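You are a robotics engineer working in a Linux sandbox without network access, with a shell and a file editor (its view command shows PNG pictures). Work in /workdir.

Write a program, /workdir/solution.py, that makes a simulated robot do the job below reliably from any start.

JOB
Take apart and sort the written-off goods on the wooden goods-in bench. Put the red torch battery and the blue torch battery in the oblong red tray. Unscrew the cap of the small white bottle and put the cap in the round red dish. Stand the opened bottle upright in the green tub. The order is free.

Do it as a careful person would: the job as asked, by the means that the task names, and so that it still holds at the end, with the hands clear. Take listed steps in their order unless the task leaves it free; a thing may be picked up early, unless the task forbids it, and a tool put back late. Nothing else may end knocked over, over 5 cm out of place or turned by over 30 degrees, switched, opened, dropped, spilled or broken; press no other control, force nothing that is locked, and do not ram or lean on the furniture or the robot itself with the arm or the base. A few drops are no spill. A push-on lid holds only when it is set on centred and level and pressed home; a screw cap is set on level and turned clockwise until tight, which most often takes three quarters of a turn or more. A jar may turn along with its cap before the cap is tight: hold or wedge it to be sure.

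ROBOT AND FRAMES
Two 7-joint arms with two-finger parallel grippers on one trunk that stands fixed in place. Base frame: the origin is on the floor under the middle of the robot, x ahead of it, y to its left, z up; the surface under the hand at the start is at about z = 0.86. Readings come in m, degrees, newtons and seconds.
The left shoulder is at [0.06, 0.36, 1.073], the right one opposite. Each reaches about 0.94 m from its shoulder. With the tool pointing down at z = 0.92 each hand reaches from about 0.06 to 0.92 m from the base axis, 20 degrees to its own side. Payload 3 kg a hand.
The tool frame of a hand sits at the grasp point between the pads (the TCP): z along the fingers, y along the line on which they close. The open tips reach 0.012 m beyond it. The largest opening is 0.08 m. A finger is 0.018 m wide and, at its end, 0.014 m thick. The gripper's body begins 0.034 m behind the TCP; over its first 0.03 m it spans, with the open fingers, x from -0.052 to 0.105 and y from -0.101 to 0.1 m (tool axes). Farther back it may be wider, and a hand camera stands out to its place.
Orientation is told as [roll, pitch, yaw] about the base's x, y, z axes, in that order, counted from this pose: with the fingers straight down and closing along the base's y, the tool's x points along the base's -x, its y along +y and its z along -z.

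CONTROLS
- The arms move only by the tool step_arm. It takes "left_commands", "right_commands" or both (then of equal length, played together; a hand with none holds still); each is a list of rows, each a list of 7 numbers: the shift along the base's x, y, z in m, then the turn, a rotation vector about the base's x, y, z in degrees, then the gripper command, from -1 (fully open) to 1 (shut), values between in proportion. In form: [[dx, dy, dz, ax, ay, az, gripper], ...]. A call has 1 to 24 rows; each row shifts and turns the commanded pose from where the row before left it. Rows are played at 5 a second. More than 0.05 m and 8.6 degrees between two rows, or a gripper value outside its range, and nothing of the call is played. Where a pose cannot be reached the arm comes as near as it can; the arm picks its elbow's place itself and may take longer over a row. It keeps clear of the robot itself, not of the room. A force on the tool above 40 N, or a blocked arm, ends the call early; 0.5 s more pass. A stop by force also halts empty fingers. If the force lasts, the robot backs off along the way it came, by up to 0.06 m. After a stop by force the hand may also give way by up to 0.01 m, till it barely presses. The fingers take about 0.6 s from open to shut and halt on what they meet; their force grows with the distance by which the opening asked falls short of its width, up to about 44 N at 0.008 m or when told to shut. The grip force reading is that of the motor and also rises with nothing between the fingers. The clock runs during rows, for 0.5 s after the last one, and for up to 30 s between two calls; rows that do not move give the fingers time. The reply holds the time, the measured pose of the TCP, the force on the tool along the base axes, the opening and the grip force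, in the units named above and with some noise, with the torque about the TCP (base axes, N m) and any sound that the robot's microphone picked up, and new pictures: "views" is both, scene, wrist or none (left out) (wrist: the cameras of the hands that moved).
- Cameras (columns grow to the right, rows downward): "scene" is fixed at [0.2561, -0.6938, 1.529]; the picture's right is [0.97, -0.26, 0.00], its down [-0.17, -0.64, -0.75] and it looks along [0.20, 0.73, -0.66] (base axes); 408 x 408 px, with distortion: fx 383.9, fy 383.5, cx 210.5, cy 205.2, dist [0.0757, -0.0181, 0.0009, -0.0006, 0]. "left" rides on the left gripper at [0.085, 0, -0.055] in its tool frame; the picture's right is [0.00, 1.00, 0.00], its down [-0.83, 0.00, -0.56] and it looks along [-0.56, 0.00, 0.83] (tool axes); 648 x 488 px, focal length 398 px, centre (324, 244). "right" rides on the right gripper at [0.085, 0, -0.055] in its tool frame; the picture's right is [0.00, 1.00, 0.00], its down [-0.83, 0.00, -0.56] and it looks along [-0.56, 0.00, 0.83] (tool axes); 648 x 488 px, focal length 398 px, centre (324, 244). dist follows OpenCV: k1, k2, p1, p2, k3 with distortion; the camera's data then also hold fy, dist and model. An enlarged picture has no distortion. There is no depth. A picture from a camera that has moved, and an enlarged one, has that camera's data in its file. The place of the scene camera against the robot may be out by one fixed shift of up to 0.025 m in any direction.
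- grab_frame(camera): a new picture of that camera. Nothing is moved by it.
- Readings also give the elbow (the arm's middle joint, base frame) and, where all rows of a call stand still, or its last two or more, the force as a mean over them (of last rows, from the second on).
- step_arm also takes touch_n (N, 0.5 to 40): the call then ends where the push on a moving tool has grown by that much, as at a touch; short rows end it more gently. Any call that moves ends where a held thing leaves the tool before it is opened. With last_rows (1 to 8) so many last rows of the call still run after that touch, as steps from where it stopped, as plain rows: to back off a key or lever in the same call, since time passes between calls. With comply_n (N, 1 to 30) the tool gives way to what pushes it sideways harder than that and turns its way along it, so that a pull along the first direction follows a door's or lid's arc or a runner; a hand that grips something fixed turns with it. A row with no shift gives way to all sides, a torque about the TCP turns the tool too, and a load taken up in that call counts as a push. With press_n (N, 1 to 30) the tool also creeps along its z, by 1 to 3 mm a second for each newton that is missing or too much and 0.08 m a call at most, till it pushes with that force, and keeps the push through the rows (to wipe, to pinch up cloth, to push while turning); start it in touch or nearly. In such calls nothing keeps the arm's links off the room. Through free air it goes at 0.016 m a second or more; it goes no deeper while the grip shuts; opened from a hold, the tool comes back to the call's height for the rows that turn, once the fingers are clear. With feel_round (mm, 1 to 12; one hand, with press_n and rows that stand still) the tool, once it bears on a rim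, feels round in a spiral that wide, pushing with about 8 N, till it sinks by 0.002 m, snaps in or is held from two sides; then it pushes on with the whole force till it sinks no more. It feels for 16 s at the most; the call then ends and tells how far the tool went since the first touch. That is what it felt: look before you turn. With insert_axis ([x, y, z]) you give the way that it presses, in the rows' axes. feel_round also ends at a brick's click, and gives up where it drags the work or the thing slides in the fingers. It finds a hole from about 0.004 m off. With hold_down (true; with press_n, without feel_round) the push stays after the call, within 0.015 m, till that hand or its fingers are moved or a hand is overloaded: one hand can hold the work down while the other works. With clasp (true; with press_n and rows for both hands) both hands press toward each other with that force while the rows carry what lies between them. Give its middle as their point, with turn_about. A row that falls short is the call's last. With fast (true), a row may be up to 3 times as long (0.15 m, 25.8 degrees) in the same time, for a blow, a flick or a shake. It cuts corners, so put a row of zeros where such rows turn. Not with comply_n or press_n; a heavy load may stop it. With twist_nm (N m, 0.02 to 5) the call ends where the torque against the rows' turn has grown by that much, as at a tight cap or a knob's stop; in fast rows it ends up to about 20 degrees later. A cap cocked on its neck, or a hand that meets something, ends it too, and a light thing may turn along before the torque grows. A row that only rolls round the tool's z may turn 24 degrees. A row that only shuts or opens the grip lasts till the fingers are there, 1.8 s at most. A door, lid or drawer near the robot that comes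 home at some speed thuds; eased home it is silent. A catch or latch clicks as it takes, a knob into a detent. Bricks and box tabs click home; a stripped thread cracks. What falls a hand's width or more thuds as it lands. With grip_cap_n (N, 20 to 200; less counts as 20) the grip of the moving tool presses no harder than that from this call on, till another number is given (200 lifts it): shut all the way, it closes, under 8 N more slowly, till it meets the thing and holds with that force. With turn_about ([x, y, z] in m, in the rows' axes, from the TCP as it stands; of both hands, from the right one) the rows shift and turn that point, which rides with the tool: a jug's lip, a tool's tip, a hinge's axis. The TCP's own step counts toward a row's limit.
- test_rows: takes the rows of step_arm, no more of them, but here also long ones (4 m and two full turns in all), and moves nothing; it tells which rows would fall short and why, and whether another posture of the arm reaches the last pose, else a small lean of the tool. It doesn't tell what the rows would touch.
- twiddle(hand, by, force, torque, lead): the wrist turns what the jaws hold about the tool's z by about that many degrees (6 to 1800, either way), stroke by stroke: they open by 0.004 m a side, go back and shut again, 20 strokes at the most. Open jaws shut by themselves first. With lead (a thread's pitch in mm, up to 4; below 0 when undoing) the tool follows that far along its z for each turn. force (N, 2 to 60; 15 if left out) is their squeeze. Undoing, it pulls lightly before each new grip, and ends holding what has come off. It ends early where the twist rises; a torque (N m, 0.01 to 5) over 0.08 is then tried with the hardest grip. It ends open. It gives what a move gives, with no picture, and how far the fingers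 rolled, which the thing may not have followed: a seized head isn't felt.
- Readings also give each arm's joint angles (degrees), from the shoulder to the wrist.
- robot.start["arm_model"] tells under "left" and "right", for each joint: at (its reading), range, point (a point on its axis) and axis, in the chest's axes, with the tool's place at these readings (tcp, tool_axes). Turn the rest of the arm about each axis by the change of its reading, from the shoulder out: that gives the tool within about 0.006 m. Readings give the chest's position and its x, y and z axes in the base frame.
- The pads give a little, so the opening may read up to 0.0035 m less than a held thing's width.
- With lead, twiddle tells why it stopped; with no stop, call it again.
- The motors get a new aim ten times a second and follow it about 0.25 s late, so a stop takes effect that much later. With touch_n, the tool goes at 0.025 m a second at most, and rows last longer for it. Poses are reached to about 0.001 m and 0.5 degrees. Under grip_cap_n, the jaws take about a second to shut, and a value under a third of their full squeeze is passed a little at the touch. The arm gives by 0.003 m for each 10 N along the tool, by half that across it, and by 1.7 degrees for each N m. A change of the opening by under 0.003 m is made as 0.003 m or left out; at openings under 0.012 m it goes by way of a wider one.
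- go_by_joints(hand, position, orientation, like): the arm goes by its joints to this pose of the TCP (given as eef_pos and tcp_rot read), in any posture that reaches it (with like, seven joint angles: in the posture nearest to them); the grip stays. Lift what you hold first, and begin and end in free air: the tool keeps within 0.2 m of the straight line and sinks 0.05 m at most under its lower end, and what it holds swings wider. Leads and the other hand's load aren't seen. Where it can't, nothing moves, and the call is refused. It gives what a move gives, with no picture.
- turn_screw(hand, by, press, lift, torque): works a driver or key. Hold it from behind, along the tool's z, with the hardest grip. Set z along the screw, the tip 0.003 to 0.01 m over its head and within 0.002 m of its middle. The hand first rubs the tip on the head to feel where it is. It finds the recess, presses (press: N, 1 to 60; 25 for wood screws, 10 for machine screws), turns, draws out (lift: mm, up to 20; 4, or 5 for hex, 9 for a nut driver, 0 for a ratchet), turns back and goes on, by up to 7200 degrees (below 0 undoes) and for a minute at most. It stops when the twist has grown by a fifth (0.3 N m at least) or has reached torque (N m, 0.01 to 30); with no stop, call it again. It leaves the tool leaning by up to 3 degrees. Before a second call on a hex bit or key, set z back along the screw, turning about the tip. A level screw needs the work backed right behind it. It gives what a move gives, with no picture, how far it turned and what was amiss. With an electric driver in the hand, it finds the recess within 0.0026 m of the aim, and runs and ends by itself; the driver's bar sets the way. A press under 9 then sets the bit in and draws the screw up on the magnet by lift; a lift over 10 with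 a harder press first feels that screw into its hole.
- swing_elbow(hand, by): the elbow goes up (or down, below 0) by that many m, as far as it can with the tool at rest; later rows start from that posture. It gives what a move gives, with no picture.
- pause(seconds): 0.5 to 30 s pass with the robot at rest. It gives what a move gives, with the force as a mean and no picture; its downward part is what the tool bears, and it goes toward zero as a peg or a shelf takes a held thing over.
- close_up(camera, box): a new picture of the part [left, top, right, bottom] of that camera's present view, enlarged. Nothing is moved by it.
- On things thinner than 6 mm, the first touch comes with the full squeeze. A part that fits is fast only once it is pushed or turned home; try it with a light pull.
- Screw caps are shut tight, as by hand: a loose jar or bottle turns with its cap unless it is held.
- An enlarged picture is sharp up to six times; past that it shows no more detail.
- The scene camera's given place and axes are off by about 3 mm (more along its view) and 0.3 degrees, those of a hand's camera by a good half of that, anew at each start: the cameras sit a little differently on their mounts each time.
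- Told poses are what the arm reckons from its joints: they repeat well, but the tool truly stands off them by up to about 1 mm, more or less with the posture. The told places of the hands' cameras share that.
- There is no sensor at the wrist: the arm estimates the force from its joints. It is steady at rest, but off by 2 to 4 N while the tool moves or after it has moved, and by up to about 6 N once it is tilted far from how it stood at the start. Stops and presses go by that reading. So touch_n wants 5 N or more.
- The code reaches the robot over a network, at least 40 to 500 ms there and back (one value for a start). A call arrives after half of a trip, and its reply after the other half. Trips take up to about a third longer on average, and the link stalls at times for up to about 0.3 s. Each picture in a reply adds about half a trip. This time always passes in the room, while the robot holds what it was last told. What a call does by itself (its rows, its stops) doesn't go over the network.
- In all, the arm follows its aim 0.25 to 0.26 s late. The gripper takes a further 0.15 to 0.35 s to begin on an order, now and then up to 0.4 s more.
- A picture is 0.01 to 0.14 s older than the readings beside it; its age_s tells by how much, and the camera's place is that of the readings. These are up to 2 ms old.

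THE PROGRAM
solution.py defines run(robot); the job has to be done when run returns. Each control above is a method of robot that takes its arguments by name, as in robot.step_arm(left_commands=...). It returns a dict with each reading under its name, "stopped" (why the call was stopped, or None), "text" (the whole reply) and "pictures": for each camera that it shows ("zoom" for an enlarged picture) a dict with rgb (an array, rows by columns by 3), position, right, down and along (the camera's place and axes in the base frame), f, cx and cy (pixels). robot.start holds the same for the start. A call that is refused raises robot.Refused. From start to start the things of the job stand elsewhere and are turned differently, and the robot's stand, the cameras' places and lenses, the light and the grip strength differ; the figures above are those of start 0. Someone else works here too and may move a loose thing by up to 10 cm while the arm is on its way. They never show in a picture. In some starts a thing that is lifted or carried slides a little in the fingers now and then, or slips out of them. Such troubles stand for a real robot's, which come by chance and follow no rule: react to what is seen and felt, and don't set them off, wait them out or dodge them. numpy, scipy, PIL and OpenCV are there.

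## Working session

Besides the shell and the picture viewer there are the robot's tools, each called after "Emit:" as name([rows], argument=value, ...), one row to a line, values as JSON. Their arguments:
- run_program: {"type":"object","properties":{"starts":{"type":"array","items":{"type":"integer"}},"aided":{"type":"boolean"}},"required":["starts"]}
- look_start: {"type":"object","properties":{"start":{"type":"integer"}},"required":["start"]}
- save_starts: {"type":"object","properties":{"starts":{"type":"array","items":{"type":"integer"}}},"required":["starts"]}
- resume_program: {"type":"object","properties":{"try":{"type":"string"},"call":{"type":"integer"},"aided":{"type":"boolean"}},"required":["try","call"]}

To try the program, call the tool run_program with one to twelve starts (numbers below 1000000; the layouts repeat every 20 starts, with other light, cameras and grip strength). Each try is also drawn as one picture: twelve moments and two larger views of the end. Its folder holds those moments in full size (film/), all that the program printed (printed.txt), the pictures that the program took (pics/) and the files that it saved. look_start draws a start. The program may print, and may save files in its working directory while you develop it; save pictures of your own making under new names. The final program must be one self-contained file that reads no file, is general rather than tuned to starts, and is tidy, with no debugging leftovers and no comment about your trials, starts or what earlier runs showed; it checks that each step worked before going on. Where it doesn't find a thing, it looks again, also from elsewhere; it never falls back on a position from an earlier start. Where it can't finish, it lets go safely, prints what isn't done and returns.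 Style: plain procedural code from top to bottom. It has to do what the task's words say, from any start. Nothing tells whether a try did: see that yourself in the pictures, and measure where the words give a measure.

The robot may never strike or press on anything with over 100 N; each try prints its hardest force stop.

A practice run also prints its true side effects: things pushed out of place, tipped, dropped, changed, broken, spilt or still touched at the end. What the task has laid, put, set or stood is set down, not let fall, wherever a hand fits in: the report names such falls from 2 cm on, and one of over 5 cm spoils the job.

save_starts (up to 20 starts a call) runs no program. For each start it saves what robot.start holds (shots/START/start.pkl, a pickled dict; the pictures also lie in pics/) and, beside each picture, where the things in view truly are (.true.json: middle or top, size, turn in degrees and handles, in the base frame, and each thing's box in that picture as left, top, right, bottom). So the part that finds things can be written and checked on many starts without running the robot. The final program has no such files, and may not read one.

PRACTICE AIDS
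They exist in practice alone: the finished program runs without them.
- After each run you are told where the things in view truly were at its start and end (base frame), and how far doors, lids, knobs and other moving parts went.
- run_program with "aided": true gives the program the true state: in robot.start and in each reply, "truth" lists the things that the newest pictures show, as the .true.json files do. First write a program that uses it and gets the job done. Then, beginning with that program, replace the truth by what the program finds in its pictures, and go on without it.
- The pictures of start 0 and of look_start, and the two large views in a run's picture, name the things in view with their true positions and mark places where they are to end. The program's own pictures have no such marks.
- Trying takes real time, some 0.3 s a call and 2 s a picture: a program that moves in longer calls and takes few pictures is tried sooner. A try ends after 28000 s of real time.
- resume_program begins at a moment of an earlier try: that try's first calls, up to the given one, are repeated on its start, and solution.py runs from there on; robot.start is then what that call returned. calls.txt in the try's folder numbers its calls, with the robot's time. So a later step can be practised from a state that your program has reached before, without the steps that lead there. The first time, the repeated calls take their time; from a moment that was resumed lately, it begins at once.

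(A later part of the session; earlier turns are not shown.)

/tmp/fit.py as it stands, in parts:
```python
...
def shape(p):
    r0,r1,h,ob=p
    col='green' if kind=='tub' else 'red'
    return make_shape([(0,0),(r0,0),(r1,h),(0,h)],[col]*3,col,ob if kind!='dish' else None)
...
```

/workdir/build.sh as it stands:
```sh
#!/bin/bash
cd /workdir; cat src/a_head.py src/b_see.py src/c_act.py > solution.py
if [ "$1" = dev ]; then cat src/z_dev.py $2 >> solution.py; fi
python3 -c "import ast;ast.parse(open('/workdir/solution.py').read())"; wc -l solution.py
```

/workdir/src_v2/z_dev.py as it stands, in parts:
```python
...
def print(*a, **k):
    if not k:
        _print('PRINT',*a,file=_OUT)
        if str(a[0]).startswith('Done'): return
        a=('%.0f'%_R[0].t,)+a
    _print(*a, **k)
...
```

Emit:
run_program(starts=[1020,1041,1062,1083,1104,1125,1146,1167,1188,1209])

```text
start 1020: the program ran to its end; ended at 329 s after 156 calls; force stops 0; side effects: none; picture: runs/021_start1020/film.png
truly, at the start (base frame, m): torch battery middle [0.37, 0.05, 0.89], turned 180.0 degrees; faulty goods tray top [0.43, 0.25, 0.864], turned -180.0 degrees; torch battery middle [0.49, 0.06, 0.89], turned 180.0 degrees; pill bottle middle [0.47, -0.1, 0.908], turned -180.0 degrees; ball dish top [0.45, -0.3, 0.864], turned 180.0 degrees; food waste tub top [0.62, -0.3, 0.863], turned -180.0 degrees; food waste tub middle [0.62, -0.3, 0.89], turned -180.0 degrees; ball dish middle [0.45, -0.3, 0.878], turned 180.0 degrees; can press ram middle [0.669, -0.65, 1.091], slid to 0.0 (shut 0.0, open 0.105); delivery note middle [0.65, 0.04, 0.86], turned -94.0 degrees; lid middle [0.47, -0.1, 0.95], turned 180.0 degrees; faulty goods tray middle [0.43,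 0.25, 0.882], turned -180.0 degrees; rubber stamp middle [0.7, -0.15, 0.899], turned -90.0 degrees; empty carton middle [0.7, 0.42, 0.95], turned -87.0 degrees
truly, at the end (base frame, m): torch battery middle [0.385, 0.251, 0.894], turned 180.0 degrees; faulty goods tray top [0.43, 0.25, 0.864], turned -180.0 degrees; torch battery middle [0.446, 0.251, 0.894], turned -180.0 degrees; pill bottle middle [0.62, -0.301, 0.912], turned -179.0 degrees; ball dish top [0.45, -0.3, 0.864], turned -180.0 degrees; food waste tub top [0.62, -0.3, 0.863], turned 180.0 degrees; lid middle [0.448, -0.299, 0.873], turned -16.0 degrees; ball dish middle [0.45, -0.3, 0.878], turned -180.0 degrees; faulty goods tray middle [0.43, 0.25, 0.882], turned -180.0 degrees; can press ram middle [0.669, -0.65, 1.091], slid to 0.0 (shut 0.0, open 0.105)
truly, parts that move: can press ram slides from 0 (shut) to 105 (open) mm: 0 at the start, 0 to 0 on the way, 0 at the end
Done: the bottle into the tub.
Done: the cap into the dish.
Done: the blue battery into the tray.
Done: the red battery into the tray.

start 1041: the program ran to its end; ended at 306 s after 176 calls; force stops 0; side effects: none; picture: runs/021_start1041/film.png
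truly, at the start (base frame, m): torch battery middle [0.37, 0.0, 0.89], turned 180.0 degrees; faulty goods tray top [0.43, 0.2, 0.864], turned -180.0 degrees; torch battery middle [0.49, 0.01, 0.89], turned 180.0 degrees; pill bottle middle [0.47, -0.15, 0.908], turned -180.0 degrees; ball dish top [0.45, -0.35, 0.864], turned 180.0 degrees; food waste tub top [0.62, -0.35, 0.863], turned -180.0 degrees; lid middle [0.47, -0.15, 0.95], turned 180.0 degrees; ball dish middle [0.45, -0.35, 0.878], turned 180.0 degrees; food waste tub middle [0.62, -0.35, 0.89], turned -180.0 degrees; faulty goods tray middle [0.43, 0.2, 0.882], turned -180.0 degrees; rubber stamp middle [0.7, -0.2, 0.899], turned -90.0 degrees; delivery note middle [0.65, -0.01, 0.86], turned -94.0 degrees
truly, at the end (base frame, m): torch battery middle [0.385, 0.201, 0.894], turned 180.0 degrees; faulty goods tray top [0.43, 0.2, 0.864], turned -180.0 degrees; torch battery middle [0.452, 0.201, 0.881], turned -90.0 degrees; pill bottle middle [0.621, -0.351, 0.912], turned -174.0 degrees; ball dish top [0.45, -0.35, 0.864], turned -180.0 degrees; food waste tub top [0.62, -0.35, 0.863], turned 180.0 degrees; lid middle [0.451, -0.35, 0.873], turned -1.0 degrees; ball dish middle [0.45, -0.35, 0.878], turned -180.0 degrees; faulty goods tray middle [0.43, 0.2, 0.882], turned -180.0 degrees
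truly, parts that move: can press ram slides from 0 (shut) to 105 (open) mm: 0 at the start, 0 to 0 on the way, 0 at the end
Mishap: the blue battery slipped out of the left hand.
Done: the bottle into the tub.
Done: the cap into the dish.
Done: the blue battery into the tray.
Done: the red battery into the tray.

start 1062: the program ran to its end; ended at 303 s after 156 calls; force stops 0; side effects: none; picture: runs/021_start1062/film.png
truly, at the start (base frame, m): torch battery middle [0.37, 0.05, 0.89], turned 180.0 degrees; faulty goods tray top [0.43, 0.25, 0.864], turned -180.0 degrees; torch battery middle [0.49, 0.06, 0.89], turned 180.0 degrees; pill bottle middle [0.47, -0.1, 0.908], turned -180.0 degrees; ball dish top [0.45, -0.3, 0.864], turned 180.0 degrees; food waste tub top [0.62, -0.3, 0.863], turned -180.0 degrees; food waste tub middle [0.62, -0.3, 0.89], turned -180.0 degrees; ball dish middle [0.45, -0.3, 0.878], turned 180.0 degrees; lid middle [0.47, -0.1, 0.95], turned 180.0 degrees; faulty goods tray middle [0.43, 0.25, 0.882], turned -180.0 degrees; rubber stamp middle [0.7, -0.15, 0.899], turned -90.0 degrees; delivery note middle [0.65, 0.04, 0.86], turned -94.0 degrees; empty carton middle [0.7, 0.42, 0.95], turned -87.0 degrees
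truly, at the end (base frame, m): torch battery middle [0.387, 0.252, 0.894], turned -180.0 degrees; faulty goods tray top [0.43, 0.25, 0.864], turned -180.0 degrees; torch battery middle [0.448, 0.252, 0.894], turned 180.0 degrees; pill bottle middle [0.62, -0.301, 0.912], turned 179.0 degrees; ball dish top [0.45, -0.3, 0.864], turned 180.0 degrees; food waste tub top [0.62, -0.3, 0.863], turned 180.0 degrees; lid middle [0.45, -0.299, 0.873], turned -3.0 degrees; ball dish middle [0.45, -0.3, 0.878], turned 180.0 degrees; faulty goods tray middle [0.43, 0.25, 0.882], turned -180.0 degrees
Done: the bottle into the tub.
Done: the cap into the dish.
Done: the blue battery into the tray.
Done: the red battery into the tray.

start 1083: the program ran to its end; ended at 341 s after 201 calls; force stops 0; side effects: none; picture: runs/021_start1083/film.png
truly, at the start (base frame, m): torch battery middle [0.37, 0.0, 0.89], turned 180.0 degrees; faulty goods tray top [0.43, 0.2, 0.864], turned -180.0 degrees; torch battery middle [0.49, 0.01, 0.89], turned 180.0 degrees; pill bottle middle [0.47, -0.15, 0.908], turned -180.0 degrees; ball dish top [0.45, -0.35, 0.864], turned 180.0 degrees; food waste tub top [0.62, -0.35, 0.863], turned -180.0 degrees; lid middle [0.47, -0.15, 0.95], turned 180.0 degrees; ball dish middle [0.45, -0.35, 0.878], turned 180.0 degrees; food waste tub middle [0.62, -0.35, 0.89], turned -180.0 degrees; faulty goods tray middle [0.43, 0.2, 0.882], turned -180.0 degrees; rubber stamp middle [0.7, -0.2, 0.899], turned -90.0 degrees; can press ram middle [0.669, -0.7, 1.091], slid to 0.0 (shut 0.0, open 0.105)
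truly, at the end (base frame, m): torch battery middle [0.385, 0.202, 0.894], turned 180.0 degrees; faulty goods tray top [0.43, 0.2, 0.864], turned -180.0 degrees; torch battery middle [0.445, 0.201, 0.894], turned 180.0 degrees; pill bottle middle [0.618, -0.352, 0.912], turned -179.0 degrees; ball dish top [0.45, -0.35, 0.864], turned -180.0 degrees; food waste tub top [0.62, -0.35, 0.863], turned 180.0 degrees; lid middle [0.449, -0.352, 0.873], turned -1.0 degrees; ball dish middle [0.45, -0.35, 0.878], turned -180.0 degrees; faulty goods tray middle [0.43, 0.2, 0.882], turned -180.0 degrees
truly, parts that move: can press ram slides from 0 (shut) to 105 (open) mm: 0 at the start, 0 to 0 on the way, 0 at the end; can press lever turns from 0 (shut) to 135 (open) degrees: 0 at the start, 0 to 0 on the way, 0 at the end
Mishap: the bottle slipped out of the right hand.
Mishap: the red battery slipped out of the left hand.
Done: the bottle into the tub.
Done: the cap into the dish.
Done: the blue battery into the tray.
Done: the red battery into the tray.

start 1104: the program ran to its end; ended at 409 s after 207 calls; force stops 0; side effects: none; picture: runs/021_start1104/film.png
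truly, at the start (base frame, m): torch battery middle [0.37, 0.1, 0.89], turned 180.0 degrees; faulty goods tray top [0.43, 0.3, 0.864], turned 180.0 degrees; torch battery middle [0.49, 0.11, 0.89], turned 180.0 degrees; pill bottle middle [0.47, -0.05, 0.908], turned 180.0 degrees; ball dish top [0.45, -0.25, 0.864], turned 180.0 degrees; food waste tub top [0.62, -0.25, 0.863], turned 180.0 degrees; lid middle [0.47, -0.05, 0.95], turned 180.0 degrees; empty carton middle [0.7, 0.47, 0.95], turned -87.0 degrees; food waste tub middle [0.62, -0.25, 0.89], turned 180.0 degrees; ball dish middle [0.45, -0.25, 0.878], turned 180.0 degrees; rubber stamp middle [0.7, -0.1, 0.899], turned -90.0 degrees; faulty goods tray middle [0.43, 0.3, 0.882], turned 180.0 degrees; delivery note middle [0.65, 0.09, 0.86], turned -94.0 degrees; can press ram middle [0.669, -0.6, 1.091], slid to 0.0 (shut 0.0, open 0.105)
truly, at the end (base frame, m): torch battery middle [0.384, 0.302, 0.894], turned -180.0 degrees; faulty goods tray top [0.43, 0.303, 0.864], turned -179.0 degrees; torch battery middle [0.442, 0.309, 0.881], turned -91.0 degrees; pill bottle middle [0.619, -0.253, 0.912], turned -174.0 degrees; ball dish top [0.45, -0.25, 0.864], turned 180.0 degrees; food waste tub top [0.62, -0.25, 0.863], turned 180.0 degrees; faulty goods tray middle [0.43, 0.303, 0.882], turned -179.0 degrees; can press ram middle [0.669, -0.6, 1.091], slid to 0.0 (shut 0.0, open 0.105); lid middle [0.448, -0.252, 0.873], turned -21.0 degrees; ball dish middle [0.45, -0.25, 0.878], turned 180.0 degrees
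truly, parts that move: can press ram slides from 0 (shut) to 105 (open) mm: 0 at the start, 0 to 0 on the way, 0 at the end
Mishap: the bottle slipped out of the right hand.
Mishap: the blue battery is not where it was expected.
Mishap: the blue battery slipped out of the left hand.
Done: the bottle into the tub.
Done: the cap into the dish.
Done: the blue battery into the tray.
Done: the red battery into the tray.

start 1125: the program ran to its end; ended at 273 s after 156 calls; force stops 0; side effects: none; picture: runs/021_start1125/film.png
truly, at the start (base frame, m): torch battery middle [0.42, 0.05, 0.89], turned 180.0 degrees; faulty goods tray top [0.48, 0.25, 0.864], turned -180.0 degrees; torch battery middle [0.54, 0.06, 0.89], turned 180.0 degrees; pill bottle middle [0.52, -0.1, 0.908], turned -180.0 degrees; ball dish top [0.5, -0.3, 0.864], turned 180.0 degrees; food waste tub top [0.67, -0.3, 0.863], turned -180.0 degrees; lid middle [0.52, -0.1, 0.95], turned 180.0 degrees; ball dish middle [0.5, -0.3, 0.878], turned 180.0 degrees; food waste tub middle [0.67, -0.3, 0.89], turned -180.0 degrees; faulty goods tray middle [0.48, 0.25, 0.882], turned -180.0 degrees; delivery note middle [0.7, 0.04, 0.86], turned -94.0 degrees; empty carton middle [0.75, 0.42, 0.95], turned -87.0 degrees; rubber stamp middle [0.75, -0.15, 0.899], turned -90.0 degrees
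truly, at the end (base frame, m): torch battery middle [0.434, 0.25, 0.894], turned 180.0 degrees; faulty goods tray top [0.48, 0.25, 0.864], turned -180.0 degrees; torch battery middle [0.494, 0.249, 0.894], turned 179.0 degrees; pill bottle middle [0.667, -0.3, 0.912], turned -179.0 degrees; ball dish top [0.5, -0.3, 0.864], turned 180.0 degrees; food waste tub top [0.67, -0.3, 0.863], turned 180.0 degrees; lid middle [0.498, -0.299, 0.873], turned -16.0 degrees; ball dish middle [0.5, -0.3, 0.878], turned 180.0 degrees; faulty goods tray middle [0.48, 0.25, 0.882], turned -180.0 degrees
Done: the bottle into the tub.
Done: the cap into the dish.
Done: the blue battery into the tray.
Done: the red battery into the tray.

start 1146: the program ran to its end; ended at 394 s after 215 calls; force stops 0; side effects: none; picture: runs/021_start1146/film.png
truly, at the start (base frame, m): torch battery middle [0.47, 0.1, 0.89], turned 180.0 degrees; faulty goods tray top [0.53, 0.3, 0.864], turned -180.0 degrees; torch battery middle [0.59, 0.11, 0.89], turned 180.0 degrees; pill bottle middle [0.57, -0.05, 0.908], turned -180.0 degrees; ball dish top [0.55, -0.25, 0.864], turned 180.0 degrees; food waste tub top [0.72, -0.25, 0.863], turned -180.0 degrees; ball dish middle [0.55, -0.25, 0.878], turned 180.0 degrees; lid middle [0.57, -0.05, 0.95], turned 180.0 degrees; food waste tub middle [0.72, -0.25, 0.89], turned -180.0 degrees; faulty goods tray middle [0.53, 0.3, 0.882], turned -180.0 degrees; delivery note middle [0.75, 0.09, 0.86], turned -94.0 degrees; can press ram middle [0.769, -0.6, 1.091], slid to 0.0 (shut 0.0, open 0.105); empty carton middle [0.8, 0.47, 0.95], turned -87.0 degrees; rubber stamp middle [0.8, -0.1, 0.899], turned -90.0 degrees
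truly, at the end (base frame, m): torch battery middle [0.486, 0.302, 0.894], turned 180.0 degrees; faulty goods tray top [0.53, 0.3, 0.864], turned -180.0 degrees; torch battery middle [0.545, 0.3, 0.894], turned 180.0 degrees; pill bottle middle [0.717, -0.25, 0.912], turned -179.0 degrees; ball dish top [0.55, -0.25, 0.864], turned 180.0 degrees; faulty goods tray middle [0.53, 0.3, 0.882], turned -180.0 degrees
truly, parts that move: can press ram slides from 0 (shut) to 105 (open) mm: 0 at the start, 0 to 0 on the way, 0 at the end
Mishap: the cap is not where it was expected.
Mishap: there is no sign of the cap.
Mishap: the left hand did not get to [0.851 0.073 1.07 ].
Mishap: the left hand did not get to [0.851 0.073 1.07 ].
Mishap: the left hand did not get to [0.851 0.073 1.07 ].
Mishap: the left hand did not get to [0.851 0.073 1.07 ].
Mishap: the left hand did not get to [0.851 0.073 1.07 ].
Mishap: the left hand did not get to [0.851 0.073 1.07 ].
Mishap: the left hand did not get to [0.793 0.105 1.15 ].
Done: the bottle into the tub.
Not done: the cap into the dish.
Done: the blue battery into the tray.
Done: the red battery into the tray.

start 1167: the program ran to its end; ended at 288 s after 156 calls; force stops 0; side effects: none; picture: runs/021_start1167/film.png
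truly, at the start (base frame, m): torch battery middle [0.47, 0.1, 0.89], turned 180.0 degrees; faulty goods tray top [0.53, 0.3, 0.864], turned -180.0 degrees; torch battery middle [0.59, 0.11, 0.89], turned 180.0 degrees; pill bottle middle [0.57, -0.05, 0.908], turned -180.0 degrees; ball dish top [0.55, -0.25, 0.864], turned 180.0 degrees; food waste tub top [0.72, -0.25, 0.863], turned -180.0 degrees; ball dish middle [0.55, -0.25, 0.878], turned 180.0 degrees; lid middle [0.57, -0.05, 0.95], turned 180.0 degrees; faulty goods tray middle [0.53, 0.3, 0.882], turned -180.0 degrees; food waste tub middle [0.72, -0.25, 0.89], turned -180.0 degrees; can press ram middle [0.769, -0.6, 1.091], slid to 0.0 (shut 0.0, open 0.105); delivery note middle [0.75, 0.09, 0.86], turned -94.0 degrees; rubber stamp middle [0.8, -0.1, 0.899], turned -90.0 degrees; empty carton middle [0.8, 0.47, 0.95], turned -87.0 degrees
truly, at the end (base frame, m): torch battery middle [0.484, 0.301, 0.894], turned -180.0 degrees; faulty goods tray top [0.53, 0.3, 0.864], turned -180.0 degrees; torch battery middle [0.547, 0.301, 0.894], turned 180.0 degrees; pill bottle middle [0.72, -0.249, 0.912], turned -170.0 degrees; ball dish top [0.55, -0.25, 0.864], turned -180.0 degrees; food waste tub top [0.72, -0.25, 0.863], turned 180.0 degrees; faulty goods tray middle [0.53, 0.3, 0.882], turned -180.0 degrees
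truly, parts that move: can press ram slides from 0 (shut) to 105 (open) mm: 0 at the start, 0 to 0 on the way, 0 at the end
Done: the bottle into the tub.
Done: the cap into the dish.
Done: the blue battery into the tray.
Done: the red battery into the tray.

start 1188: the program ran to its end; ended at 294 s after 156 calls; force stops 0; side effects: none; picture: runs/021_start1188/film.png
truly, at the start (base frame, m): torch battery middle [0.37, 0.05, 0.89], turned 180.0 degrees; faulty goods tray top [0.43, 0.25, 0.864], turned -180.0 degrees; torch battery middle [0.49, 0.06, 0.89], turned 180.0 degrees; pill bottle middle [0.47, -0.1, 0.908], turned -180.0 degrees; ball dish top [0.45, -0.3, 0.864], turned 180.0 degrees; food waste tub top [0.62, -0.3, 0.863], turned -180.0 degrees; delivery note middle [0.65, 0.04, 0.86], turned -94.0 degrees; lid middle [0.47, -0.1, 0.95], turned 180.0 degrees; food waste tub middle [0.62, -0.3, 0.89], turned -180.0 degrees; ball dish middle [0.45, -0.3, 0.878], turned 180.0 degrees; faulty goods tray middle [0.43, 0.25, 0.882], turned -180.0 degrees; rubber stamp middle [0.7, -0.15, 0.899], turned -90.0 degrees; empty carton middle [0.7, 0.42, 0.95], turned -87.0 degrees
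truly, at the end (base frame, m): torch battery middle [0.385, 0.252, 0.894], turned -180.0 degrees; faulty goods tray top [0.43, 0.25, 0.864], turned 180.0 degrees; torch battery middle [0.447, 0.252, 0.894], turned -180.0 degrees; pill bottle middle [0.62, -0.299, 0.912], turned -180.0 degrees; ball dish top [0.45, -0.3, 0.864], turned -180.0 degrees; food waste tub top [0.62, -0.3, 0.863], turned -180.0 degrees; lid middle [0.452, -0.301, 0.873], turned -2.0 degrees; ball dish middle [0.45, -0.3, 0.878], turned -180.0 degrees; faulty goods tray middle [0.43, 0.25, 0.882], turned 180.0 degrees
Done: the bottle into the tub.
Done: the cap into the dish.
Done: the blue battery into the tray.
Done: the red battery into the tray.

start 1209: the program ran to its end; ended at 286 s after 156 calls; force stops 0; side effects: none; picture: runs/021_start1209/film.png
truly, at the start (base frame, m): torch battery middle [0.42, 0.05, 0.89], turned 180.0 degrees; faulty goods tray top [0.48, 0.25, 0.864], turned 180.0 degrees; torch battery middle [0.54, 0.06, 0.89], turned 180.0 degrees; pill bottle middle [0.52, -0.1, 0.908], turned 180.0 degrees; food waste tub top [0.67, -0.3, 0.863], turned 180.0 degrees; delivery note middle [0.7, 0.04, 0.86], turned -94.0 degrees; food waste tub middle [0.67, -0.3, 0.89], turned 180.0 degrees; lid middle [0.52, -0.1, 0.95], turned 180.0 degrees; ball dish middle [0.5, -0.3, 0.878], turned 180.0 degrees; faulty goods tray middle [0.48, 0.25, 0.882], turned 180.0 degrees; empty carton middle [0.75, 0.42, 0.95], turned -87.0 degrees; rubber stamp middle [0.75, -0.15, 0.899], turned -90.0 degrees
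truly, at the end (base frame, m): torch battery middle [0.435, 0.252, 0.894], turned -180.0 degrees; faulty goods tray top [0.48, 0.25, 0.864], turned 180.0 degrees; torch battery middle [0.494, 0.249, 0.894], turned 180.0 degrees; pill bottle middle [0.67, -0.3, 0.912], turned -179.0 degrees; ball dish top [0.5, -0.3, 0.864], turned 180.0 degrees; food waste tub top [0.67, -0.3, 0.863], turned 180.0 degrees; lid middle [0.499, -0.299, 0.873], turned -18.0 degrees; ball dish middle [0.5, -0.3, 0.878], turned 180.0 degrees; faulty goods tray middle [0.48, 0.25, 0.882], turned 180.0 degrees
Done: the bottle into the tub.
Done: the cap into the dish.
Done: the blue battery into the tray.
Done: the red battery into the tray.
```

View /workdir/runs/021_start1146/film.png

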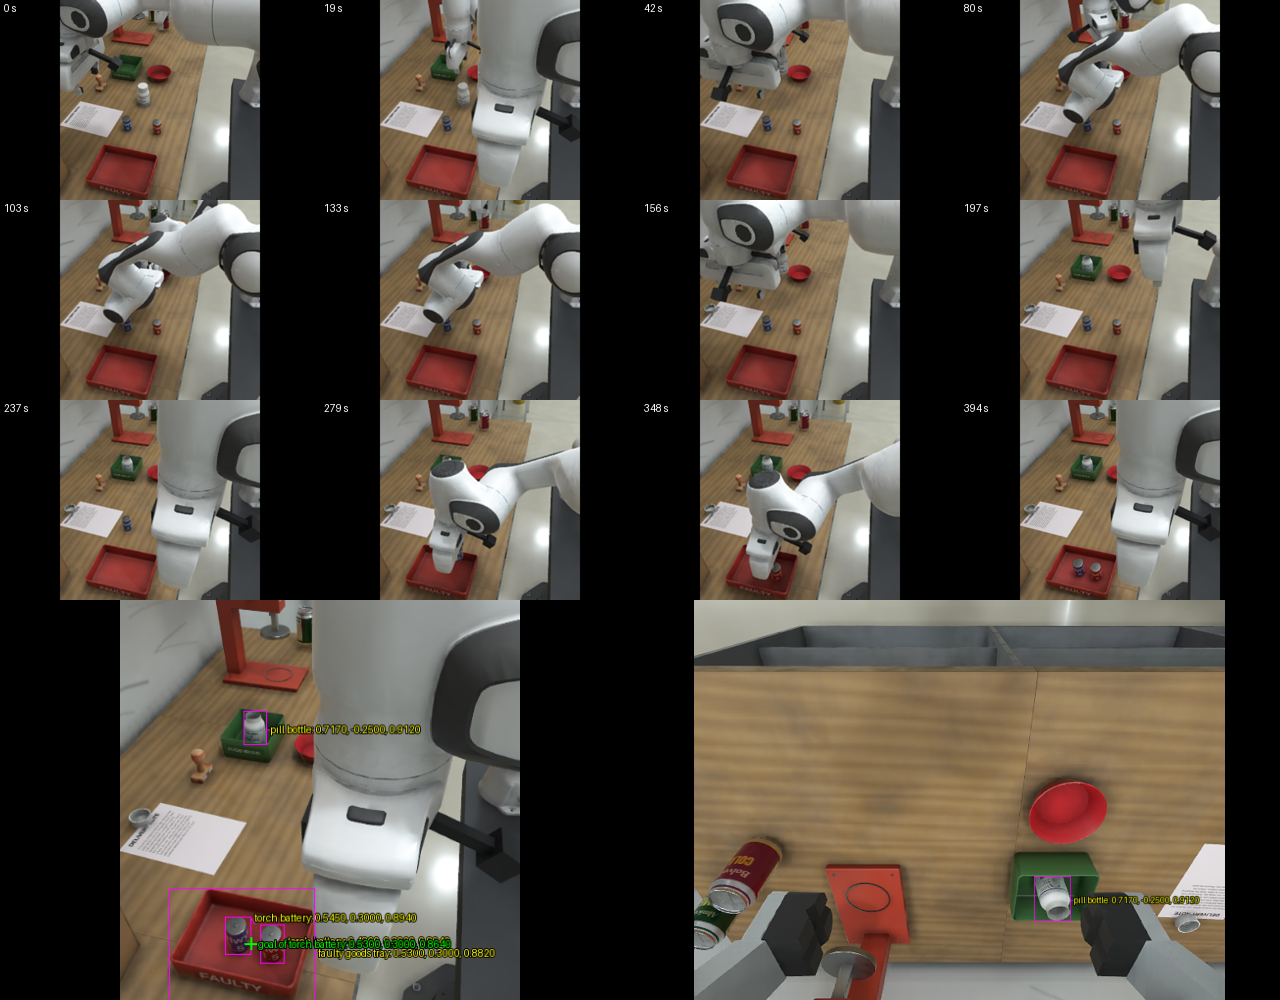

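```bash
cd /workdir && ls runs/021_start1146/pics | head -60 | tr '\n' ' '; cat runs/021_start1146/pics/$(ls runs/021_start1146/pics | grep json | sed -n 9p); grep -n grab runs/021_start1146/calls.txt | head -14
```

```text
000_left.json 000_left.png 000_right.json 000_right.png 000_scene.json 000_scene.png 005_left.json 005_left.png 010_right.json 010_right.png 014_right.json 014_right.png 019_right.json 019_right.png 024_right.json 024_right.png 050_right.json 050_right.png 054_right.json 054_right.png 065_right.json 065_right.png 069_right.json 069_right.png 072_right.json 072_right.png 076_right.json 076_right.png 079_right.json 079_right.png 083_right.json 083_right.png 086_right.json 086_right.png 103_right.json 103_right.png 107_right.json 107_right.png 118_right.json 118_right.png 121_right.json 121_right.png 126_left.json 126_left.png 130_right.json 130_right.png 135_left.json 135_left.png 139_right.json 139_right.png 144_left.json 144_left.png 148_right.json 148_right.png 152_left.json 152_left.png 157_right.json 157_right.png 163_left.json 163_left.png {"position": [0.4643, -0.2504, 1.0464], "right": [0.0004, 1.0, -0.0038], "down": [0.8275, 0.0017, 0.5614], "along": [0.5614, -0.0034, -0.8275], "f": 397.7, "cx": 324.0, "cy": 244.0, "age_s": 0.053}4:4 6.5 s grab_frame
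8:8 11.9 s grab_frame
11:11 20.3 s grab_frame
15:15 27.1 s grab_frame
19:19 31.5 s grab_frame
38:38 94.8 s grab_frame
42:42 98.4 s grab_frame
51:51 113.5 s grab_frame
54:54 116.7 s grab_frame
57:57 120.4 s grab_frame
60:60 124.0 s grab_frame
63:63 129.0 s grab_frame
66:66 134.3 s grab_frame
69:69 138.0 s grab_frame
```

```bash
cd /workdir && python3 -c "
import cv2,numpy as np
ims=[cv2.imread('runs/021_start1146/pics/%s_right.png'%n) for n in ('050','054','065')]
cv2.imwrite('v/m.png',cv2.resize(np.hstack(ims),None,fx=.75,fy=.75,interpolation=cv2.INTER_AREA))"; sed -n 28,52p runs/021_start1146/calls.txt | cut -c1-200
```

```text
28 51.4 s step_arm
29 53.8 s step_arm
30 54.9 s pause
31 56.0 s step_arm
32 80.1 s twiddle
33 82.3 s step_arm
34 87.7 s step_arm
35 90.0 s step_arm
36 93.5 s step_arm
37 94.6 s pause
38 94.8 s grab_frame
39 95.7 s step_arm
40 97.1 s step_arm
41 98.3 s pause
42 98.4 s grab_frame
43 102.6 s step_arm
44 104.0 s step_arm
45 105.5 s step_arm
46 107.3 s step_arm
47 108.7 s step_arm
48 110.9 s step_arm
49 112.3 s step_arm
50 113.4 s pause
51 113.5 s grab_frame
52 115.5 s step_arm
```

View /workdir/v/m.png

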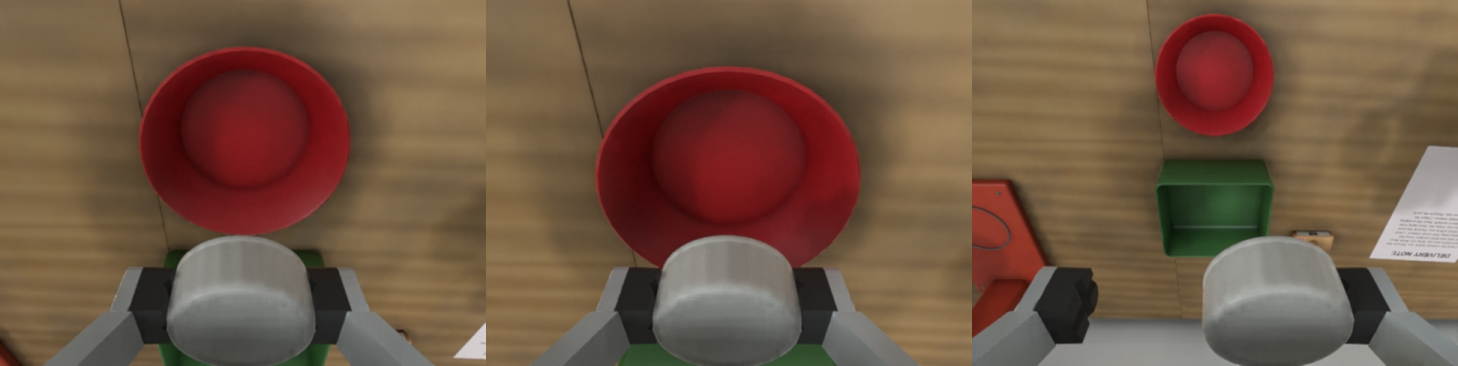

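```bash
cd /workdir && cp solution.py clean_v3.py && cat > solution.py <<'E'
import numpy as np, cv2
def show(tag,r):
    b=[(t['centre'],t['yaw'],t['tilt']) for t in r.get('truth',[]) if t['name'] in('lid',) and 'centre' in t]
    print(tag,r['right_eef_pos'],r['right_contact_force'],r['right_gripper_width'],r['right_grasp_force'],b,(r['stopped'] or '')[:60])
def g(w): return 1-2*w/0.08
def run(robot):
    show('start',robot.start)
    def mv(tag,d=(0,0,0),a=0,w=0.0515,n=2,**k): show(tag,robot.step_arm(right_commands=[[d[0]/n,d[1]/n,d[2]/n,0,0,a/n,g(w)]]*n,**k))
    mv('open')
    mv('up',(0,0,0.02),n=4)
    r=robot.close_up(camera='right',box=[180,280,480,488]); cv2.imwrite('z.png',r['pictures']['zoom']['rgb'][...,::-1])
    mv('down',(0,0,-0.02),n=4)
    mv('shut',w=0); mv('open'); mv('up',(0,0,0.02),n=4); mv('down',(0,0,-0.02),n=4)
    mv('shut200',w=0,grip_cap_n=200); mv('open'); mv('up',(0,0,0.02),n=4); mv('down',(0,0,-0.02),n=4)
    mv('press',(0,0,-0.006),n=6,touch_n=12)
    mv('twist',a=-40,n=8); mv('twist',a=80,n=12); mv('twist',a=-40,n=8)
    mv('up',(0,0,0.02),n=4)
E
```

```text
(no output)
```

Emit:
resume_program(try="021_start1146", call=44, aided=true)

```text
start 1146: the program ran to its end; ended at 132 s after 17 calls; force stops 0; side effects: pill bottle is still touched; pill bottle/cap is still touched; picture: runs/022_start1146/film.png
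truly, at the start (base frame, m): torch battery middle [0.47, 0.1, 0.89], turned 180.0 degrees; faulty goods tray top [0.53, 0.3, 0.864], turned -180.0 degrees; torch battery middle [0.59, 0.11, 0.89], turned 180.0 degrees; pill bottle middle [0.57, -0.05, 0.908], turned -180.0 degrees; ball dish top [0.55, -0.25, 0.864], turned 180.0 degrees; food waste tub top [0.72, -0.25, 0.863], turned -180.0 degrees; ball dish middle [0.55, -0.25, 0.878], turned 180.0 degrees; lid middle [0.57, -0.05, 0.95], turned 180.0 degrees; food waste tub middle [0.72, -0.25, 0.89], turned -180.0 degrees; faulty goods tray middle [0.53, 0.3, 0.882], turned -180.0 degrees; delivery note middle [0.75, 0.09, 0.86], turned -94.0 degrees; can press ram middle [0.769, -0.6, 1.091], slid to 0.0 (shut 0.0, open 0.105); empty carton middle [0.8, 0.47, 0.95], turned -87.0 degrees; rubber stamp middle [0.8, -0.1, 0.899], turned -90.0 degrees
truly, at the end (base frame, m): torch battery middle [0.47, 0.1, 0.89], turned 180.0 degrees; faulty goods tray top [0.53, 0.3, 0.864], turned -180.0 degrees; torch battery middle [0.59, 0.11, 0.89], turned 180.0 degrees; pill bottle middle [0.57, -0.053, 1.081], turned -180.0 degrees; ball dish top [0.551, -0.25, 0.864], turned 176.0 degrees; lid middle [0.549, -0.246, 0.895], turned 0.0 degrees; ball dish middle [0.551, -0.25, 0.878], turned 176.0 degrees; rubber stamp middle [0.8, -0.1, 0.899], turned -90.0 degrees; delivery note middle [0.75, 0.09, 0.86], turned -94.0 degrees; faulty goods tray middle [0.53, 0.3, 0.882], turned -180.0 degrees
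truly, parts that move: can press ram slides from 0 (shut) to 105 (open) mm: 0 at the start, 0 to 0 on the way, 0 at the end
start [0.5493, -0.2503, 0.8775] [0.8, -1.2, -1.6] 0.0429 23.0 [([0.548, -0.25, 0.876], 0.0, 0)] 
open [0.5493, -0.2503, 0.8775] [0.6, -1.2, -1.7] 0.0519 0.1 [([0.548, -0.246, 0.876], 0.0, 0)] 
up [0.5493, -0.2502, 0.8975] [1.0, -0.7, -1.0] 0.0519 0.1 [([0.548, -0.246, 0.896], 0.0, 0)] 
down [0.5498, -0.2504, 0.8781] [1.4, -1.8, -0.2] 0.0519 0.2 [([0.548, -0.246, 0.877], 0.0, 0)] 
shut [0.5498, -0.2504, 0.878] [1.3, -1.7, -0.1] 0.0426 24.9 [([0.548, -0.251, 0.877], 0.0, 1)] 
open [0.5498, -0.2504, 0.878] [1.4, -1.7, -0.1] 0.0516 0.1 [([0.548, -0.246, 0.877], 0.0, 0)] 
up [0.5495, -0.2505, 0.898] [2.6, -2.2, -2.0] 0.0516 0.1 [([0.548, -0.246, 0.897], 0.0, 0)] 
down [0.5491, -0.2507, 0.8777] [2.1, -1.1, -0.5] 0.0516 0.2 [([0.548, -0.247, 0.876], 0.0, 0)] 
shut200 [0.5491, -0.2508, 0.8777] [2.1, -1.1, -0.5] 0.0426 49.6 [([0.548, -0.251, 0.877], 0.0, 1)] 
open [0.5491, -0.2508, 0.8777] [2.1, -1.0, -0.8] 0.0516 0.1 [([0.548, -0.247, 0.876], 0.0, 0)] 
up [0.5489, -0.251, 0.8973] [2.6, -1.3, -1.5] 0.0516 0.1 [([0.548, -0.247, 0.896], 0.0, 0)] 
down [0.5493, -0.2506, 0.8775] [2.5, -1.1, -1.4] 0.0516 0.0 [([0.548, -0.247, 0.876], 0.0, 0)] 
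press [0.55, -0.2507, 0.8785] [2.8, -1.1, -2.1] 0.0516 0.1 [([0.549, -0.247, 0.877], 0.0, 0)] stopped in row 6 (right hand): the force on the tool changed
twist [0.5499, -0.2508, 0.8769] [1.0, -0.5, -2.6] 0.0516 0.1 [([0.552, -0.247, 0.876], -40.0, 0)] 
twist [0.5502, -0.2504, 0.8769] [1.0, -0.6, -2.1] 0.0516 0.0 [([0.546, -0.248, 0.876], 40.0, 0)] 
twist [0.55, -0.2507, 0.877] [1.2, -0.9, -1.3] 0.0516 0.2 [([0.549, -0.247, 0.876], 0.0, 0)] 
up [0.55, -0.2503, 0.8965] [1.7, -1.7, -2.6] 0.0516 0.1 [([0.549, -0.246, 0.895], 0.0, 0)]
```

```bash
cd /workdir && cat > solution.py <<'E'
import numpy as np, cv2
def show(tag,r):
    b=[(t['centre'],t['yaw'],t['tilt']) for t in r.get('truth',[]) if t['name'] in('lid','pill bottle') and 'centre' in t]
    print(tag,r['right_eef_pos'],r['right_tcp_rot'][2],r['right_contact_force'],r['right_moment'][2],r['right_gripper_width'],r['right_grasp_force'],b,(r['stopped'] or '')[:60])
def g(w): return 1-2*w/0.08
def run(robot):
    show('start',robot.start); print(robot.start['text'][-200:])
    def mv(tag,d=(0,0,0),a=0,w=0.0515,n=2,**k): show(tag,robot.step_arm(right_commands=[[d[0]/n,d[1]/n,d[2]/n,0,0,a/n,g(w)]]*n,**k))
    mv('open')
    mv('open more',w=0.06)
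    r=robot.close_up(camera='right',box=[130,280,520,488]); cv2.imwrite('z.png',r['pictures']['zoom']['rgb'][...,::-1])
    mv('twist',a=40,n=8,w=0.06); mv('twist',a=-40,n=8,w=0.06)
    mv('up',(0,0,0.03),n=6,w=0.06,touch_n=8)
    r=robot.close_up(camera='right',box=[130,280,520,488]); cv2.imwrite('z2.png',r['pictures']['zoom']['rgb'][...,::-1])
E
```

```text
(no output)
```

Emit:
resume_program(try="021_start1146", call=32, aided=true)

```text
start 1146: the program ran to its end; ended at 90 s after 7 calls; force stops 0; side effects: pill bottle is still touched; picture: runs/023_start1146/film.png
truly, at the start (base frame, m): torch battery middle [0.47, 0.1, 0.89], turned 180.0 degrees; faulty goods tray top [0.53, 0.3, 0.864], turned -180.0 degrees; torch battery middle [0.59, 0.11, 0.89], turned 180.0 degrees; pill bottle middle [0.57, -0.05, 0.908], turned -180.0 degrees; ball dish top [0.55, -0.25, 0.864], turned 180.0 degrees; food waste tub top [0.72, -0.25, 0.863], turned -180.0 degrees; ball dish middle [0.55, -0.25, 0.878], turned 180.0 degrees; lid middle [0.57, -0.05, 0.95], turned 180.0 degrees; food waste tub middle [0.72, -0.25, 0.89], turned -180.0 degrees; faulty goods tray middle [0.53, 0.3, 0.882], turned -180.0 degrees; delivery note middle [0.75, 0.09, 0.86], turned -94.0 degrees; can press ram middle [0.769, -0.6, 1.091], slid to 0.0 (shut 0.0, open 0.105); empty carton middle [0.8, 0.47, 0.95], turned -87.0 degrees; rubber stamp middle [0.8, -0.1, 0.899], turned -90.0 degrees
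truly, at the end (base frame, m): torch battery middle [0.47, 0.1, 0.89], turned 180.0 degrees; faulty goods tray top [0.53, 0.3, 0.864], turned -180.0 degrees; torch battery middle [0.59, 0.11, 0.89], turned 180.0 degrees; pill bottle middle [0.57, -0.054, 1.081], turned -179.0 degrees; ball dish top [0.55, -0.25, 0.864], turned 180.0 degrees; food waste tub top [0.72, -0.25, 0.863], turned -180.0 degrees; lid middle [0.571, -0.056, 1.126], turned -108.0 degrees; ball dish middle [0.55, -0.25, 0.878], turned 180.0 degrees; rubber stamp middle [0.8, -0.1, 0.899], turned -90.0 degrees; delivery note middle [0.75, 0.09, 0.86], turned -94.0 degrees; food waste tub middle [0.72, -0.25, 0.89], turned -180.0 degrees; faulty goods tray middle [0.53, 0.3, 0.882], turned -180.0 degrees
truly, parts that move: can press ram slides from 0 (shut) to 105 (open) mm: 0 at the start, 0 to 0 on the way, 0 at the end
start [0.5694, -0.0521, 1.1338] -140.4 [-0.1, -0.2, -1.1] 0.03 0.0429 23.2 [([0.57, -0.053, 1.081], -180.0, 0), ([0.57, -0.052, 1.132], -140.0, 1)] it has come off its thread and is still held
9, 1.3769]
chest position: [0.0003, -0.0, 1.073]
chest axes: [[1.0, 0.0, 0.0], [0.0, 1.0, 0.0], [0.0, 0.0, 1.0]]
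fingers rolled: -400.0
strokes: 3
stopped: it has come off its thread and is still held
open [0.5691, -0.0518, 1.1336] -140.4 [-1.7, 0.9, -1.4] 0.06 0.0508 0.1 [([0.57, -0.054, 1.081], -180.0, 1), ([0.573, -0.055, 1.132], -140.0, 0)] 
open more [0.5682, -0.0509, 1.1333] -140.4 [-3.4, 1.9, -1.7] 0.06 0.0594 0.0 [([0.571, -0.055, 1.081], -179.0, 3), ([0.574, -0.057, 1.132], -140.0, 1)] 
twist [0.5692, -0.0512, 1.1346] -100.1 [0.8, -0.1, -1.2] -0.07 0.0597 0.0 [([0.57, -0.054, 1.081], -179.0, 3), ([0.571, -0.056, 1.126], -108.0, 3)] 
twist [0.5701, -0.0521, 1.1338] -140.4 [2.5, -2.3, -1.3] 0.09 0.0597 0.1 [([0.57, -0.054, 1.081], -179.0, 3), ([0.571, -0.056, 1.126], -108.0, 3)] 
up [0.5699, -0.0517, 1.1644] -140.3 [1.6, -2.8, -1.2] -0.09 0.0597 0.2 [([0.57, -0.054, 1.081], -179.0, 3), ([0.571, -0.056, 1.126], -108.0, 3)]
```

```bash
cd /workdir && ./build.sh && cmp solution.py clean_v3.py && echo restored; python3 -c "
import cv2,numpy as np
ims=[cv2.imread(p) for p in ('runs/022_start1146/z.png','runs/023_start1146/z.png','runs/023_start1146/z2.png')]
ims=[cv2.resize(i,(640,int(640*i.shape[0]/i.shape[1])),interpolation=cv2.INTER_AREA) for i in ims]
h=max(i.shape[0] for i in ims); ims=[np.pad(i,((0,h-i.shape[0]),(0,0),(0,0))) for i in ims]
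cv2.imwrite('v/m.png',np.vstack([np.hstack(ims[:2]),np.hstack([ims[2],0*ims[2]])]))"
```

```text
1102 solution.py
restored
```

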